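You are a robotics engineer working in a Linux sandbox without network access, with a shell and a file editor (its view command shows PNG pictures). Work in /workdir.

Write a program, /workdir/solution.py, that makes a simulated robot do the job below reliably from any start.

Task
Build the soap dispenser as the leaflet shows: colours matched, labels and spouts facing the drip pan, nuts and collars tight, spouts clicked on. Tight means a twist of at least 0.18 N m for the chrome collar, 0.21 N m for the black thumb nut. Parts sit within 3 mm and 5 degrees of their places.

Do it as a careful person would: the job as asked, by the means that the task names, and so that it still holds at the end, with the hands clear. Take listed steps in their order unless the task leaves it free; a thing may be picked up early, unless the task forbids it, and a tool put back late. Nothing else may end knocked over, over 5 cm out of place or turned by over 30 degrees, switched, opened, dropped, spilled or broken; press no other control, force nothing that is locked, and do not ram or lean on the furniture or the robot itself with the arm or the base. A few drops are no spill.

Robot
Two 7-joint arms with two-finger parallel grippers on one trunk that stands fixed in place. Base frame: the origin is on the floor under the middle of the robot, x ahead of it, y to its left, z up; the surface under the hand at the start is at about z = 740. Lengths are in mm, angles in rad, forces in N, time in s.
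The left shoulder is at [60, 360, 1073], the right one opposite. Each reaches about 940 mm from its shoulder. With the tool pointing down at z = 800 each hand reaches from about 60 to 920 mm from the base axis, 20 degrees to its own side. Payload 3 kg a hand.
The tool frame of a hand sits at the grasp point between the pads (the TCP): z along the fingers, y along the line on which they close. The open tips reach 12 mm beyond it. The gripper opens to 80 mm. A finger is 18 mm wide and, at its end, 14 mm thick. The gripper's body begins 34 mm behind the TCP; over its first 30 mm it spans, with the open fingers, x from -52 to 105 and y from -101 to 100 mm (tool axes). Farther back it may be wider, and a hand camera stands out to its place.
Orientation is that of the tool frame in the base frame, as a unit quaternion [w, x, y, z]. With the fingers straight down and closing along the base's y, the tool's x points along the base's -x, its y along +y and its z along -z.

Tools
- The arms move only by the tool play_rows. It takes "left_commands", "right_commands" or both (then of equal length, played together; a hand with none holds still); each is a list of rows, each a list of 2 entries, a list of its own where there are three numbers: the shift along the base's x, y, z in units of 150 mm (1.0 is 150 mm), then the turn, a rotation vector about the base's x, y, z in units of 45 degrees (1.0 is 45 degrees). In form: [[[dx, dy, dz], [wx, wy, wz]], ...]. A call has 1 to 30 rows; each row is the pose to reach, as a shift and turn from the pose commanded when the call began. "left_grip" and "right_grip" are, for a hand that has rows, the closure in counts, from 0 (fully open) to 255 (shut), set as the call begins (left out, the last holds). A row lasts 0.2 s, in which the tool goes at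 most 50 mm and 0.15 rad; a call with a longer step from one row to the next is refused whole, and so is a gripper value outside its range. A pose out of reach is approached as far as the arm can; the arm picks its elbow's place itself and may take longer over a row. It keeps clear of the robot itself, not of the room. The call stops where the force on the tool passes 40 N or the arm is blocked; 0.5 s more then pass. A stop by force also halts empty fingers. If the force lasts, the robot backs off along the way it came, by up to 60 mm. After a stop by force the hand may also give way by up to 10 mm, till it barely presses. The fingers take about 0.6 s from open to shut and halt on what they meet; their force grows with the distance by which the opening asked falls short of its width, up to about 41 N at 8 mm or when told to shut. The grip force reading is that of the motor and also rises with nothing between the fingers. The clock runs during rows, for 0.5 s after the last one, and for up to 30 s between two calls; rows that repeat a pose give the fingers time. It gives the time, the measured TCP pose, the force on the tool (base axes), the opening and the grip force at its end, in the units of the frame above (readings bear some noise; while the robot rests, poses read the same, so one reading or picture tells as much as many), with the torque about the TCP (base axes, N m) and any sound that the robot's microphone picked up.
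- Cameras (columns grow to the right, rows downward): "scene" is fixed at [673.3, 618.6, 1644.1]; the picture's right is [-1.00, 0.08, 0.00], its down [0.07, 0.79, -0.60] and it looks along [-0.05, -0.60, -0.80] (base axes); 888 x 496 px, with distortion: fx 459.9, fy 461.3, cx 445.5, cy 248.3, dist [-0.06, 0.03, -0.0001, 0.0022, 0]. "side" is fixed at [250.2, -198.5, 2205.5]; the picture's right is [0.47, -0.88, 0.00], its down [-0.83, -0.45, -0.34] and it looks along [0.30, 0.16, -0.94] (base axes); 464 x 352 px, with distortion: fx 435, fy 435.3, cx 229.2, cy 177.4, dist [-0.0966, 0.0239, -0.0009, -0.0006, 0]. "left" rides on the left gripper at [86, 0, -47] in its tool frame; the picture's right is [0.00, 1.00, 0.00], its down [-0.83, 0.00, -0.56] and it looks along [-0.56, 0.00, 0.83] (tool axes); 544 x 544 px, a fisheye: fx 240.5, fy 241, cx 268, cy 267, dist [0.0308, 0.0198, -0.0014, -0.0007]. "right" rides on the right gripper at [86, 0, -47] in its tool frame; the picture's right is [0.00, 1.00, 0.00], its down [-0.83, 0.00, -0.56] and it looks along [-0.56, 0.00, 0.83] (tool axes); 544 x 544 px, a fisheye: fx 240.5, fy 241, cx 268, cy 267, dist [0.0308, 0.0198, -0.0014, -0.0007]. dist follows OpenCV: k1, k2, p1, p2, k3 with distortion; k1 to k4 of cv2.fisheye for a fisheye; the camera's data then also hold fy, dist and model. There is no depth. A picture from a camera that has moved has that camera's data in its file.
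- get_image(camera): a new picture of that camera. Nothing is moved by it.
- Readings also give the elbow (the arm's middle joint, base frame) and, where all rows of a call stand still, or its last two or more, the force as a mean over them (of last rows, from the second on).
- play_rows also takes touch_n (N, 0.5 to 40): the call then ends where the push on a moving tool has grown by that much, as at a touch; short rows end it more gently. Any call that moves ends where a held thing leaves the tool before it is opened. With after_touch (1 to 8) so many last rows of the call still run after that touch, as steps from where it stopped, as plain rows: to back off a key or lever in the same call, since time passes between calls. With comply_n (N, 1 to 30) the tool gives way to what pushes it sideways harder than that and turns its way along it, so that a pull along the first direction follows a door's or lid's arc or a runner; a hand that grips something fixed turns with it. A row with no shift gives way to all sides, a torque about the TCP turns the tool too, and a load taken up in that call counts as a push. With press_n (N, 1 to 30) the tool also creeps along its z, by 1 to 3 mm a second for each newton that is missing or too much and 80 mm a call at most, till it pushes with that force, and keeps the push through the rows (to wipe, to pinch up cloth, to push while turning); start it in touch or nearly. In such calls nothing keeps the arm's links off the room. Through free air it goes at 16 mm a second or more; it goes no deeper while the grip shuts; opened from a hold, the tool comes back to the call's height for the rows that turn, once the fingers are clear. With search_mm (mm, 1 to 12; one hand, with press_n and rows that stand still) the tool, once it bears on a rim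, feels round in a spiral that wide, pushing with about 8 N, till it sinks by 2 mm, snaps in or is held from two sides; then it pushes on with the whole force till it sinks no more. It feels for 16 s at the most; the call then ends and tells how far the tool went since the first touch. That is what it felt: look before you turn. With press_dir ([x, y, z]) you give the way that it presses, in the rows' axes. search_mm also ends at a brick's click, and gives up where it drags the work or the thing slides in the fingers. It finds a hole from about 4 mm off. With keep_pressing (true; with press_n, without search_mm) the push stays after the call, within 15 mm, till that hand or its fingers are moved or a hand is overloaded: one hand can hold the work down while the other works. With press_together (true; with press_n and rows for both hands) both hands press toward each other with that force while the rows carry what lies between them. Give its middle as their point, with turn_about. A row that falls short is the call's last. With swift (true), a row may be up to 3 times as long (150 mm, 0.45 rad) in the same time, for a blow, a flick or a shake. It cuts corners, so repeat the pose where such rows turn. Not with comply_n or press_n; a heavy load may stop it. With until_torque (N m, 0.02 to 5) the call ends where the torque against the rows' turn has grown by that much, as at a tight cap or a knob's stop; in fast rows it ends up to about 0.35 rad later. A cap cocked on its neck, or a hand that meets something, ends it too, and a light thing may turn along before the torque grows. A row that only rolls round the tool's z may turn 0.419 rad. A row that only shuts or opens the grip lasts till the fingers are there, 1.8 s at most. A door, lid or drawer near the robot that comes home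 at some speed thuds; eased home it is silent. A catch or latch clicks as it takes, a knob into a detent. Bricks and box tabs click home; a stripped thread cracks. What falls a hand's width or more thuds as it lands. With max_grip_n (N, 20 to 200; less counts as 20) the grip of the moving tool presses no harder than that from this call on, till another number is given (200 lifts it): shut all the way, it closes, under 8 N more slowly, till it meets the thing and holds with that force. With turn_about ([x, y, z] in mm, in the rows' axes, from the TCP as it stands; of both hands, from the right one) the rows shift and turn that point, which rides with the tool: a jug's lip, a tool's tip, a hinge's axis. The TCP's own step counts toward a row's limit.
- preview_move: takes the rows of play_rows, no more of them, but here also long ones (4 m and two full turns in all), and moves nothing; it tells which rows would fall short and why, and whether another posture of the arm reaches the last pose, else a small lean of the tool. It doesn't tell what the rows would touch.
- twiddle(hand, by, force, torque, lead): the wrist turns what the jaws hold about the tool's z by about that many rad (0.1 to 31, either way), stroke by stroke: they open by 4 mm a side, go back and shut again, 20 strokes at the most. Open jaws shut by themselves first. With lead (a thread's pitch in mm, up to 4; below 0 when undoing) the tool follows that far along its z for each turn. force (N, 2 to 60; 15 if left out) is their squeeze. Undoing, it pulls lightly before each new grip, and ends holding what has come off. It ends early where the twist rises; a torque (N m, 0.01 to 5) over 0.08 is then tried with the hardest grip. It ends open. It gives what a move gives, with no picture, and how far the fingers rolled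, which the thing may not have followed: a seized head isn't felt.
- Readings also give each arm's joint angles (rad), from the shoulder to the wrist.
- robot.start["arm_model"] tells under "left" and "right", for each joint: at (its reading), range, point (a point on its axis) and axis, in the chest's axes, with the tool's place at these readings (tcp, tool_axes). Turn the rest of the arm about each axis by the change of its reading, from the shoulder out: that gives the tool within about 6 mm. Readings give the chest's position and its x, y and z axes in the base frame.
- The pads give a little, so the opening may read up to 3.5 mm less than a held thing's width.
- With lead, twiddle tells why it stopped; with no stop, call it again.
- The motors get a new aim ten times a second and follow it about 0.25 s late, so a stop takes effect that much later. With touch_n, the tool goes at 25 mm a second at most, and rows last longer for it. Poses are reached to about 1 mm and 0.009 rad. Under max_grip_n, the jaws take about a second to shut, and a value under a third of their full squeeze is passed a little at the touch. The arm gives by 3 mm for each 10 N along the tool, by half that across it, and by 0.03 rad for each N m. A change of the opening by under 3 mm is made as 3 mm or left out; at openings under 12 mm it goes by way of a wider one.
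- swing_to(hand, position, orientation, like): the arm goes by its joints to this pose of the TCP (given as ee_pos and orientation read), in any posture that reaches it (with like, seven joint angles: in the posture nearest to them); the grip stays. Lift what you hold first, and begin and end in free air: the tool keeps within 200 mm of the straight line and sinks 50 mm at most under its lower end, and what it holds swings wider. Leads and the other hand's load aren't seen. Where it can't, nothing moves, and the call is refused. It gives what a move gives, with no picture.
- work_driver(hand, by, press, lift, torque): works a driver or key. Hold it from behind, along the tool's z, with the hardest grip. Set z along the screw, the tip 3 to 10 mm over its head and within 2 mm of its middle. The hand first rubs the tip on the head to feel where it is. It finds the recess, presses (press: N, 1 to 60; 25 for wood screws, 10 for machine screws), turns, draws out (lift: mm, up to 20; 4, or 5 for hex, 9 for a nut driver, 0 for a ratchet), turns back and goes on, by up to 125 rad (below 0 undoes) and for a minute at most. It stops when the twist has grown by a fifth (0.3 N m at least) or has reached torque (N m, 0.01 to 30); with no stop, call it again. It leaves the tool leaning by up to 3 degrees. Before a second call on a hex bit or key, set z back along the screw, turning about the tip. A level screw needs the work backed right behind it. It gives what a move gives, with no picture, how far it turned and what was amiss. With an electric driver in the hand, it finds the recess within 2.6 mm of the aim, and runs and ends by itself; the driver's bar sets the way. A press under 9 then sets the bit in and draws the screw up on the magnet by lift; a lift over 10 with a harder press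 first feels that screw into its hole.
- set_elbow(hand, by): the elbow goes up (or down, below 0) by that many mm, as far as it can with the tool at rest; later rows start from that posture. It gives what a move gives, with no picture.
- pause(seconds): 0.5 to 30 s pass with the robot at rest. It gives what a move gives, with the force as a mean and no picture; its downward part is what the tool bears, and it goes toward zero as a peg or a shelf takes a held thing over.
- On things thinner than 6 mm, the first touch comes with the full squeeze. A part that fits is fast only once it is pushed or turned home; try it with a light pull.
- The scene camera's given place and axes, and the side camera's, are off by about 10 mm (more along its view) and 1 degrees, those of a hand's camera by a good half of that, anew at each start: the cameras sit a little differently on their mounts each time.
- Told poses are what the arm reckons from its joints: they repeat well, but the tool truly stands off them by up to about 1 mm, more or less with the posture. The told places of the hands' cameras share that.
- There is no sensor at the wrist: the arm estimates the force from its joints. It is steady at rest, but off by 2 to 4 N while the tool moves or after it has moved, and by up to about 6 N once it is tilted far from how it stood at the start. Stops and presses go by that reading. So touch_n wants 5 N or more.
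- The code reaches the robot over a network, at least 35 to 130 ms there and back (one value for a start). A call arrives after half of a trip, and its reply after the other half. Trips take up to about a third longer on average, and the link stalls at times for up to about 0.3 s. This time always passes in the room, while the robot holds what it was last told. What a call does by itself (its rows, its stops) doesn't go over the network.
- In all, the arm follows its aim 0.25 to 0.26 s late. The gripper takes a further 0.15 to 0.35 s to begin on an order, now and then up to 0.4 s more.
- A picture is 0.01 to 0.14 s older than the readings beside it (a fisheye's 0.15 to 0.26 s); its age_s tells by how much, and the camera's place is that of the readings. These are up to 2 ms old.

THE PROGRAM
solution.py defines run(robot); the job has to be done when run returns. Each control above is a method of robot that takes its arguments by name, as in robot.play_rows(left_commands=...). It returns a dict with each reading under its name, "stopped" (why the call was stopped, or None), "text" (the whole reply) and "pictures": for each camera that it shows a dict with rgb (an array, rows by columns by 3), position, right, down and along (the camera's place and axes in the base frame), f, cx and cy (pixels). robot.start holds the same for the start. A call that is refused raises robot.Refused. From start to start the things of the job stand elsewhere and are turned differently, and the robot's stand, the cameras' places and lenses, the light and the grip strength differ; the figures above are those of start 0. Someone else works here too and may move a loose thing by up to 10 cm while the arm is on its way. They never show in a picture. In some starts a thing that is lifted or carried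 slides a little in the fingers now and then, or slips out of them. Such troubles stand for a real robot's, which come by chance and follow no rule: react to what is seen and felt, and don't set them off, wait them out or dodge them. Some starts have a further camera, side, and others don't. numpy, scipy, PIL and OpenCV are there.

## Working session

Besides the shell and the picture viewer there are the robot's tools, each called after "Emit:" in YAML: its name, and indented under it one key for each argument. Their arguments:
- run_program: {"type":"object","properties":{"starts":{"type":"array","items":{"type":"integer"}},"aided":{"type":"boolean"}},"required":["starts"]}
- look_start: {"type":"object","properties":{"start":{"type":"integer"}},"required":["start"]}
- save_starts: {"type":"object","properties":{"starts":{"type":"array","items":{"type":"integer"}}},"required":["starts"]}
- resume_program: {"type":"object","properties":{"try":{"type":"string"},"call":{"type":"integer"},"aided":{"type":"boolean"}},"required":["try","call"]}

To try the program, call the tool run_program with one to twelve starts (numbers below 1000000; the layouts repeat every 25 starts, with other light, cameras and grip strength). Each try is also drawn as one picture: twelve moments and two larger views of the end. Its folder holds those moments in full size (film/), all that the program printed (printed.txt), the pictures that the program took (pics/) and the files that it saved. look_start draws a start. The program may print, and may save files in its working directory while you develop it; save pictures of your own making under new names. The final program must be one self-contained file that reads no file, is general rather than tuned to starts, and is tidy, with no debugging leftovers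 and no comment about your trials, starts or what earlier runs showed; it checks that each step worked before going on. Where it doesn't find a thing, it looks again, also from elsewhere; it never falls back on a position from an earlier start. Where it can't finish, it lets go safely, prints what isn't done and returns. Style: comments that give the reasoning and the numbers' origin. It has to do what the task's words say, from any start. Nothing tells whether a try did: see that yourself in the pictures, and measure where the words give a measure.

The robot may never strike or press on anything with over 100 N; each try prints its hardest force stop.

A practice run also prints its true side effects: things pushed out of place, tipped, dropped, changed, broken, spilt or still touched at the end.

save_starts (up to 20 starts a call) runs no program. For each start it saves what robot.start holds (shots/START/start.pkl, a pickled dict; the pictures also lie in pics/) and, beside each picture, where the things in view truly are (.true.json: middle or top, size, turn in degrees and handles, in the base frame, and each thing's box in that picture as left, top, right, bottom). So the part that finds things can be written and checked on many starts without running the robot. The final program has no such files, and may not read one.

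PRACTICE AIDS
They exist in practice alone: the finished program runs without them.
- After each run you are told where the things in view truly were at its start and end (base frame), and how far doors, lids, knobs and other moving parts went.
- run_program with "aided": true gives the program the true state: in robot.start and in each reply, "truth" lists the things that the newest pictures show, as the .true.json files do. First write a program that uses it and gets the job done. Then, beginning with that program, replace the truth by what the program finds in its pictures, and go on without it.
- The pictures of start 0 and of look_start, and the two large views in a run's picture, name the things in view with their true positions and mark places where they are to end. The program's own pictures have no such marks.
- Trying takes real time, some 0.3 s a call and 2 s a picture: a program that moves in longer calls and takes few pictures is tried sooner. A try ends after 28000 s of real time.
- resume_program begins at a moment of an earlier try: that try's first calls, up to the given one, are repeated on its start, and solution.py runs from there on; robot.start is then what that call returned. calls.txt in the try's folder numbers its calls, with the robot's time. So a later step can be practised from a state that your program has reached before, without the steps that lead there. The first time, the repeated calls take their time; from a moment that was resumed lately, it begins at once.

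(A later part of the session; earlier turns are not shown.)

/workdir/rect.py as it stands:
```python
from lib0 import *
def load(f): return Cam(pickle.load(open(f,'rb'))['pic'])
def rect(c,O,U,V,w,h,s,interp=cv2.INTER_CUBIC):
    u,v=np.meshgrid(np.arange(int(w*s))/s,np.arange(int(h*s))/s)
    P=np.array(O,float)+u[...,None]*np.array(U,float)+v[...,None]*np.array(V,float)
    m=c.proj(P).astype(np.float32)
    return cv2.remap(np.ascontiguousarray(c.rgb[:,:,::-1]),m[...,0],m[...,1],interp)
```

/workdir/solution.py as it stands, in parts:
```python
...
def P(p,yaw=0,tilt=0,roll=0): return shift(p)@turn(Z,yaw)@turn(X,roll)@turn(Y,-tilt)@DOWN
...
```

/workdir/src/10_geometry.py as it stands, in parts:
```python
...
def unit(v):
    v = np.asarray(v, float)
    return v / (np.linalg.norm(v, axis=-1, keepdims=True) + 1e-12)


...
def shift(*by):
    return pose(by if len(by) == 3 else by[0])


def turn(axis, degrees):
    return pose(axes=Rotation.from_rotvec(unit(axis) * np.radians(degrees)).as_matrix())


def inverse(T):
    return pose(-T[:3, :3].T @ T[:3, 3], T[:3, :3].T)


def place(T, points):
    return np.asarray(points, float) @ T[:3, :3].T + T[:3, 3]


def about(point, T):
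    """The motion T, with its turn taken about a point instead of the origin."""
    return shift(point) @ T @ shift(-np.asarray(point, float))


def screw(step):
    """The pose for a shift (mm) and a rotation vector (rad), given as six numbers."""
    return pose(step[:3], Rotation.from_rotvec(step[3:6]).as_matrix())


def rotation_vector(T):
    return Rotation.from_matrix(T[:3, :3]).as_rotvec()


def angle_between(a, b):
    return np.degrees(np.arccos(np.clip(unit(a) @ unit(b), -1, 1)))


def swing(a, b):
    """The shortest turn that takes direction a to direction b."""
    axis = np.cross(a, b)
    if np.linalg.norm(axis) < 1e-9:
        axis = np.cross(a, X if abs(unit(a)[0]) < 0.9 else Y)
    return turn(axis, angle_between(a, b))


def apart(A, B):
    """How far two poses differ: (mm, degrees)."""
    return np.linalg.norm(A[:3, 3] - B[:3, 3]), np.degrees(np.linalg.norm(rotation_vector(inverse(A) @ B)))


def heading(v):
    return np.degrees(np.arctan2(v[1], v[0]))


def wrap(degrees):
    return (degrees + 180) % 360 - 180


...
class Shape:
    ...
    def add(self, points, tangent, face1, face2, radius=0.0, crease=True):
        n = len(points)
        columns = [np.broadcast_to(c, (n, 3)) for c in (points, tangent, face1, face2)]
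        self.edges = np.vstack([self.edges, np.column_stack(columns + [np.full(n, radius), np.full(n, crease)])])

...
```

View /workdir/v/a.png

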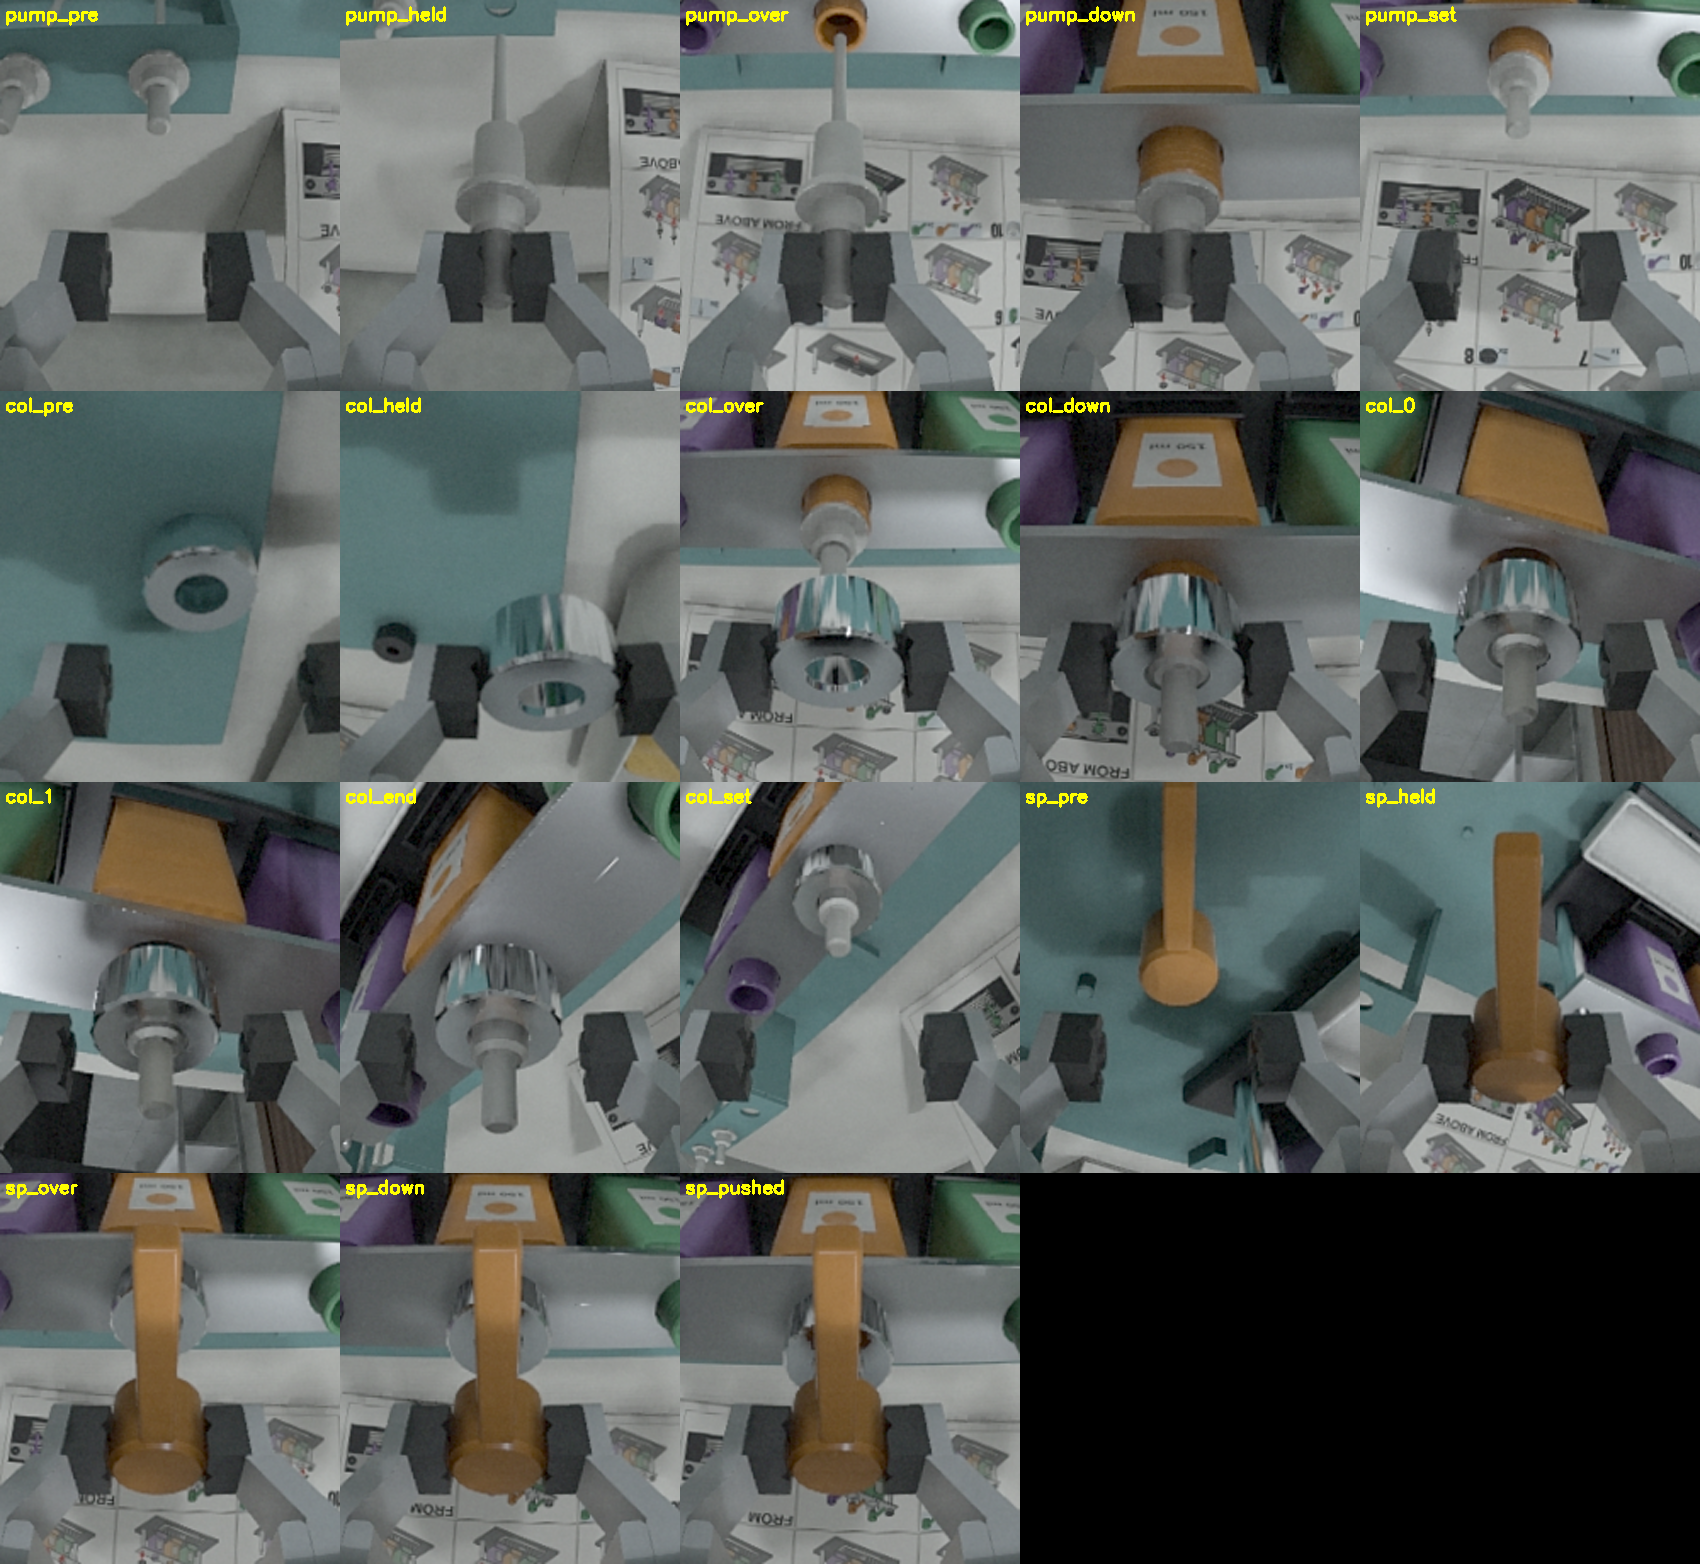

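```bash
cd /workdir; ls runs/012_start0/pics | head; ls runs/012_start0/pics | wc -l; cat $(ls runs/012_start0/pics/*.json | head -1); ls runs/007_start7/pics; df -h . | tail -1; free -m; python -c "
import pickle
p=pickle.load(open('runs/012_start0/sp_over.pkl','rb'))['pic']; print({k:v for k,v in p.items() if k!='rgb'})
import cv2,scipy,numpy,sys; print(cv2.__version__,scipy.__version__,numpy.__version__,sys.version)
import numpy as np
exec(open('src/10_geometry.py').read())
he=pickle.load(open('he0.pkl','rb'))
for h in 'lr': print(np.load(f'he0_{h}.npy').round(4), he[h][:3,3].round(2), rotation_vector(he[h]).round(4))
"; cat ba.py
```

```text
179_left.json
179_left.png
184_right.json
184_right.png
188_right.json
188_right.png
190_right.json
190_right.png
194_right.json
194_right.png
40
{"position": [715.1, 124.5, 917.3], "right": [0.6128, 0.7902, 0.0054], "down": [0.6539, -0.5107, 0.5583], "along": [0.4439, -0.3385, -0.8296], "f": 240.5, "cx": 268.0, "cy": 267.0, "fy": 241.0, "dist": [0.0308, 0.0198, -0.0014, -0.0007], "model": "fisheye", "age_s": 0.219}000_left.json
000_left.png
000_right.json
000_right.png
000_scene.json
000_scene.png
000_side.json
000_side.png
006_right.json
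006_right.png
008_right.json
008_right.png
011_right.json
011_right.png
013_right.json
013_right.png
015_right.json
015_right.png
019_right.json
019_right.png
/dev/vda        252G  1.8G   80G   3% /
               total        used        free      shared  buff/cache   available
Mem:            3984         209        3872          13          51        3775
Swap:              0           0           0
{'position': array([696.5, -59.5, 976.6]), 'right': array([-0.0038,  1.    , -0.0033]), 'down': array([0.8251, 0.005 , 0.5651]), 'along': array([ 5.651e-01, -6.000e-04, -8.251e-01]), 'f': 240.5, 'cx': 268.0, 'cy': 267.0, 'fy': 241.0, 'dist': array([ 0.0308,  0.0198, -0.0014, -0.0007]), 'model': 'fisheye', 'age_s': 0.203}
4.12.0 1.16.1 2.3.5 3.13.15 (main, Aug  5 2026, 12:25:43) [GCC 15.3.0]
[-8.7186e+00  2.6803e+00  1.5774e+00  3.5000e-03 -1.2500e-02 -3.4000e-03] [-9.28  3.65  0.92] [ 0.0058 -0.0131 -0.0013]
[ 2.1170e+00  6.5128e+00 -5.8959e+00 -9.1000e-03  1.0400e-02  2.3000e-03] [ 1.82  6.67 -5.78] [-0.0078  0.0112  0.0012]
from rect import *
import glob,itertools
from scipy.optimize import least_squares
CT=np.array([86,0,-47.])
def corr(c,x):
    # x: shift (mm) and turn (rad) in camera axes
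    import copy; d=copy.copy(c); d.p=c.p+x[:3]@c.R; d.R=Rot.from_rotvec(x[3:6]).as_matrix().T@c.R
    if len(x)>6: d.f=c.f*(1+x[6]); d.fy=c.fy*(1+x[6]); d.cx=c.cx+x[7]; d.cy=c.cy+x[8]
    return d
def feats(c):
    sift=cv2.SIFT_create(contrastThreshold=0.012)
    g=cv2.cvtColor(c.rgb,cv2.COLOR_RGB2GRAY); m=np.zeros_like(g); cv2.circle(m,(268,267),280,255,-1); m[400:]=0; m[315:,110:205]=0; m[315:,335:460]=0
    g=(255*(g/255)**.6).astype(np.uint8)
    k,d=sift.detectAndCompute(g,m); return np.array([p.pt for p in k])-0.25,d
def epi(c1,c2,u1,u2):
    a,b=c1.ray(u1),c2.ray(u2); t=c2.p-c1.p; t=t/np.linalg.norm(t)
    n1=np.cross(t,a);n2=np.cross(t,b)
    return np.sum(n1*b,1)/np.sqrt((n1**2).sum(1)+(n2**2).sum(1))*240
if __name__=='__main__':
  for h in 'rl':
    fs=sorted(glob.glob(f'runs/004_start0/*_{h}.pkl'))+(glob.glob('runs/003_start0/l[0-5].pkl') if h=='r' else [])
    C=[load(f) for f in fs];F=[feats(c) for c in C];M=[]
    for i,j in itertools.combinations(range(len(C)),2):
        if np.linalg.norm(C[i].p-C[j].p)<30: continue
        m=[a for a,b in cv2.BFMatcher().knnMatch(F[i][1],F[j][1],k=2) if a.distance<.7*b.distance]
        if len(m)<6: continue
        u1=F[i][0][[a.queryIdx for a in m]];u2=F[j][0][[a.trainIdx for a in m]]
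        ok=abs(epi(C[i],C[j],u1,u2))<15
        if ok.sum()>4: M.append((i,j,u1[ok],u2[ok]))
    def res(x):
        D=[corr(c,x) for c in C]; return np.concatenate([epi(D[i],D[j],a,b) for i,j,a,b in M])
    for n in (6,9):
        x=np.zeros(n)
        for s in (4,1,.5): x=least_squares(res,x,loss='cauchy',f_scale=s,x_scale=[1,1,1,.01,.01,.01,.01,1,1][:n]).x
        r=res(x);print(h,len(r),np.median(abs(r)),x[:3].round(2),np.degrees(x[3:6]).round(2),x[6:].round(4))
        if n==6: np.save(f'he0_{h}.npy',x)
```

```bash
mkdir -p /workdir/dev; cd /workdir; cat > src/40_arm.py <<'E'


# --------------------------------------------------------------------------------------------
# The arms.
# --------------------------------------------------------------------------------------------

DOWN = turn(Y, 180)          # fingers straight down, the camera on the robot's side
ROW_MM, ROW_DEG, ROWS = 48.0, 8.3, 30      # a little under play_rows' 50 mm and 0.15 rad


def tool_at(position, yaw=0.0, pointing=-Z):
    """A tool pose: turned by yaw about the vertical, then leaned to point the given way."""
    return shift(position) @ swing(-Z, pointing) @ turn(Z, yaw) @ DOWN


def leaning(degrees, towards):
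    """The direction that leans from straight down by so much, towards the given heading."""
    a, b = np.radians([degrees, towards])
    return np.array([np.sin(a) * np.cos(b), np.sin(a) * np.sin(b), -np.cos(a)])


def between(A, B, step=ROW_MM, angle=ROW_DEG):
    """Poses on the straight way from A (left out) to B."""
    distance, degrees = apart(A, B)
    n = max(1, int(np.ceil(max(distance / step, degrees / angle))))
    way = np.r_[B[:3, 3] - A[:3, 3], rotation_vector(B @ inverse(A))]
    return [about(A[:3, 3], screw(way * k / n)) @ A for k in range(1, n + 1)]


class Arm:
    """One arm: what it can reach, and its moves. All arms share the latest readings."""

    # From arm_model: shoulder to elbow and elbow to wrist, the wrist's offset from the tool's
    # axis, how far behind the TCP that is, and the forearm's slant against its own joint axis.
    UPPER, FORE, OFFSET, BEHIND, SLANT = 326.6, 392.8, 88.0, 207.0, 12.1

    def __init__(self, robot, readings, name, model):
        self.robot, self.readings, self.name = robot, readings, name
        self.side = 1 if name == "left" else -1
        self.shoulder = np.add(readings["chest position"], model["point"][1])
        self.last_joint = np.array(model["range"][6])

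    def read(self, key):
        return self.readings[f"{self.name}_{key}"]

    @property
    def pose(self):
        w, *v = self.read("orientation")
        return pose(self.read("ee_pos"), Rotation.from_quat([*v, w]).as_matrix())

    @property
    def gap(self):
        return self.read("finger_gap")

    def twist(self, T):
        """The tool's yaw against the arm's own plane, which the last joint has to make up."""
        x, z = T[..., :3, 0], T[..., :3, 2]
        level = x - (x[..., 2:] / (z[..., 2:] - 1)) * (z - Z)
        out = T[..., :3, 3] - self.BEHIND * z - self.shoulder
        degrees = np.degrees(np.arctan2(-level[..., 1], -level[..., 0]) - np.arctan2(out[..., 1], out[..., 0]))
        middle = self.side * np.degrees(self.last_joint.mean())
        return middle + wrap(degrees - middle)

    def posture(self, T):
        """For tool poses: mm of reach to spare, degrees to spare at the wrist, the wrist's place."""
        z = T[..., :3, 2]
        out = T[..., :3, 3] - self.BEHIND * z - self.shoulder
        across = out - z * (out * z).sum(-1, keepdims=True)
        wrist = out - self.OFFSET * unit(across)
        span = np.linalg.norm(wrist, axis=-1)
        spare = self.UPPER + self.FORE - span
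        cosine = (span ** 2 + self.FORE ** 2 - self.UPPER ** 2) / (2 * span * self.FORE)
        forearm = np.degrees(np.arcsin(wrist[..., 2] / span) - np.arccos(np.clip(cosine, -1, 1))) - self.SLANT
        pitch = np.degrees(np.arctan2(z[..., 2], (z * unit(out * [1, 1, 0])).sum(-1)))
        pitch = np.where(pitch > 0, pitch - 360, pitch)
        lean = np.degrees(np.arccos(np.clip(-z[..., 2], -1, 1)))
        # A lean is partly made by the forearm's roll, which uses up some of the last joint's range.
        half = np.degrees(np.ptp(self.last_joint)) / 2
        roll = half - np.abs(self.twist(T) - self.side * np.degrees(self.last_joint.mean())) - 0.3 * lean
        # The sixth joint lets the tool point up to 33 degrees beyond the forearm.
        return spare, np.minimum(roll, 33 - (pitch - forearm)), wrist + self.shoulder

    def reaches(self, T, spare=3.5):
        """Within 15 degrees of a joint's end the arm starts to give up position for turn."""
        length, degrees, _ = self.posture(T)
        return (length >= spare) & (degrees >= 15)

    def sweep(self, A, B):
        """Poses from A (left out) to B through free air: the long way round where the wrist needs
        it, and drawn in towards the shoulder where the straight way is out of reach."""
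        twists = self.twist(A), self.twist(B)
        n = max(1, np.linalg.norm(B[:3, 3] - A[:3, 3]) / ROW_MM, abs(twists[1] - twists[0]) / 20,
                angle_between(A[:3, 2], B[:3, 2]) / 10)
        share = np.linspace(0, 1, 4 * int(np.ceil(n)) + 1)
        wanted = min(12, self.posture(A)[0], self.posture(B)[0])
        fine = [A]
        for s in share[1:-1]:
            T = tool_at(A[:3, 3] * (1 - s) + B[:3, 3] * s, 0, A[:3, 2] * (1 - s) + B[:3, 2] * s)
            T = T @ turn(Z, self.twist(T) - twists[0] * (1 - s) - twists[1] * s)
            lack = wanted - self.posture(T)[0]
            if lack > 0:
                T = shift(unit((self.shoulder - T[:3, 3]) * [1, 1, 0]) * lack * 1.1) @ T
            fine.append(T)
        return self.pace(fine + [B])

    @staticmethod
    def pace(fine):
        """Rows as long as are allowed, evenly along a finely given way."""
        steps = [apart(A, B) for A, B in zip(fine, fine[1:])]
        time = np.cumsum([0] + [max(d / ROW_MM, a / ROW_DEG, 1e-9) for d, a in steps])
        rows = []
        for t in np.linspace(0, time[-1], int(np.ceil(time[-1])) + 1)[1:]:
            k = min(np.searchsorted(time, t), len(time) - 1)
            A, B = fine[k - 1], fine[k]
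            way = np.r_[B[:3, 3] - A[:3, 3], rotation_vector(B @ inverse(A))]
            rows.append(about(A[:3, 3], screw(way * (t - time[k - 1]) / (time[k] - time[k - 1]))) @ A)
        return rows

    def play(self, poses, gap=None, **options):
        """Go through the poses. Returns why the arm stopped, or None."""
        origin, heard = self.pose, []
        for first in range(0, len(poses), ROWS):
            batch = poses[first:first + ROWS]
            rows = [[((T[:3, 3] - origin[:3, 3]) / 150).tolist(),
                     (rotation_vector(T @ inverse(origin)) / (np.pi / 4)).tolist()] for T in batch]
            if gap is not None:
                options[self.name + "_grip"] = int(round(255 * (1 - gap / 80)))
            reply = self.robot.play_rows(**{self.name + "_commands": rows}, **options)
            heard.append(reply.get("heard") or "")
            self.readings.update(reply, heard=" ".join(heard))
            if reply["stopped"]:
                return reply["stopped"]
            origin = batch[-1]
        return None

    def line(self, T, step=ROW_MM, rest=0, **options):
        return self.play(between(self.pose, T, step) + [T] * rest, **options)

    def grip(self, gap):
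        return self.play([self.pose], gap=gap)
E
cat > dev/survey.py <<'E'
import pickle
def run(robot):
    rd=dict(robot.start); arms={h:Arm(robot,rd,h,robot.start['arm_model'][h]) for h in ('left','right')}
    y0=[t for t in robot.start['truth'] if 'bar' in t['name']][0]['centre'][1]
    out=[]
    V=[(-110,130,960,0,0,0),(-70,70,950,-10,22,0),(-100,400,970,20,0,0),(-50,330,970,70,12,90),(-30,330,975,-90,0,0),(-110,130,935,-90,25,-90),(-100,220,945,-140,22,90),(-20,190,985,-180,0,0)]
    def park(a):
        a.play(a.sweep(a.pose,tool_at((470,a.side*430,1020),0)))
    park(arms['right'])
    for h,a in arms.items():
        s=a.side
        for dx,dy,z,yaw,lean,to in V:
            T=tool_at((783+dx,y0+s*dy,z),s*yaw,leaning(lean,s*to))
            while a.posture(T)[0]<12: T=shift(unit((a.shoulder-T[:3,3])*[1,1,0])*5)@T
            r=a.play(a.sweep(a.pose,T)+[T]*2)
            print(h[0],np.round(apart(T,a.pose),1),r,'tw %.0f j7 %.0f'%(a.twist(T),s*np.degrees(a.read('joint angles')[6])),np.round(a.posture(T)[:2]),'short' in rd['text'])
            r=robot.get_image(camera=h); out.append(dict(hand=h,pic=dict(r['pictures'][h]),gap=a.gap,pose=a.pose,truth=r.get('truth'),j=a.read('joint angles')))
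        park(a)
    pickle.dump(dict(views=out,start={k:v for k,v in robot.start.items()}),open('survey.pkl','wb'))
E
cat src/10_geometry.py src/40_arm.py dev/survey.py > solution.py
cat > q.py <<'E'
exec(open('solution.py').read())
s=pickle.load(open('shots/0/start.pkl','rb')); rd=dict(s)
for h in ('left','right'):
    a=Arm(None,rd,h,s['arm_model'][h]); print(a.shoulder,a.twist(a.pose),a.posture(a.pose))
    T=tool_at((760,a.side*130,985),-a.side*180); P=[a.pose]+a.sweep(a.pose,T); print(len(P),np.max([apart(A,B) for A,B in zip(P,P[1:])],0),a.twist(np.array(P)).round())
    T=tool_at((700,0,900),30,leaning(30,70)); print(a.twist(T)+heading(T[:3,3]-207*T[:3,2]-a.shoulder))
E
python q.py
```

```text
[  59.9  359.8 1072.9] 3.6557169509402527 (np.float64(260.09154761619317), np.float64(85.68649436761996), array([ 493.27906273,  332.11096932, 1222.5       ]))
23 [12.447037    8.18181818] [   4.   -4.  -11.  -18.  -26.  -33.  -41.  -48.  -55.  -63.  -70.  -78.
  -85.  -93. -101. -108. -116. -123. -131. -139. -146. -154. -162.]
29.99999999993897
[  59.9 -360.2 1072.9] -20.446918246140193 (np.float64(147.36100324023846), np.float64(98.55297805576102), array([ 552.00597971, -175.60672128, 1298.7       ]))
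23 [7.53954344 8.17660948] [-20. -12.  -4.   4.  13.  21.  29.  38.  46.  54.  63.  71.  79.  87.
  96. 104. 112. 120. 129. 137. 145. 154. 162.]
29.999999999938996
```

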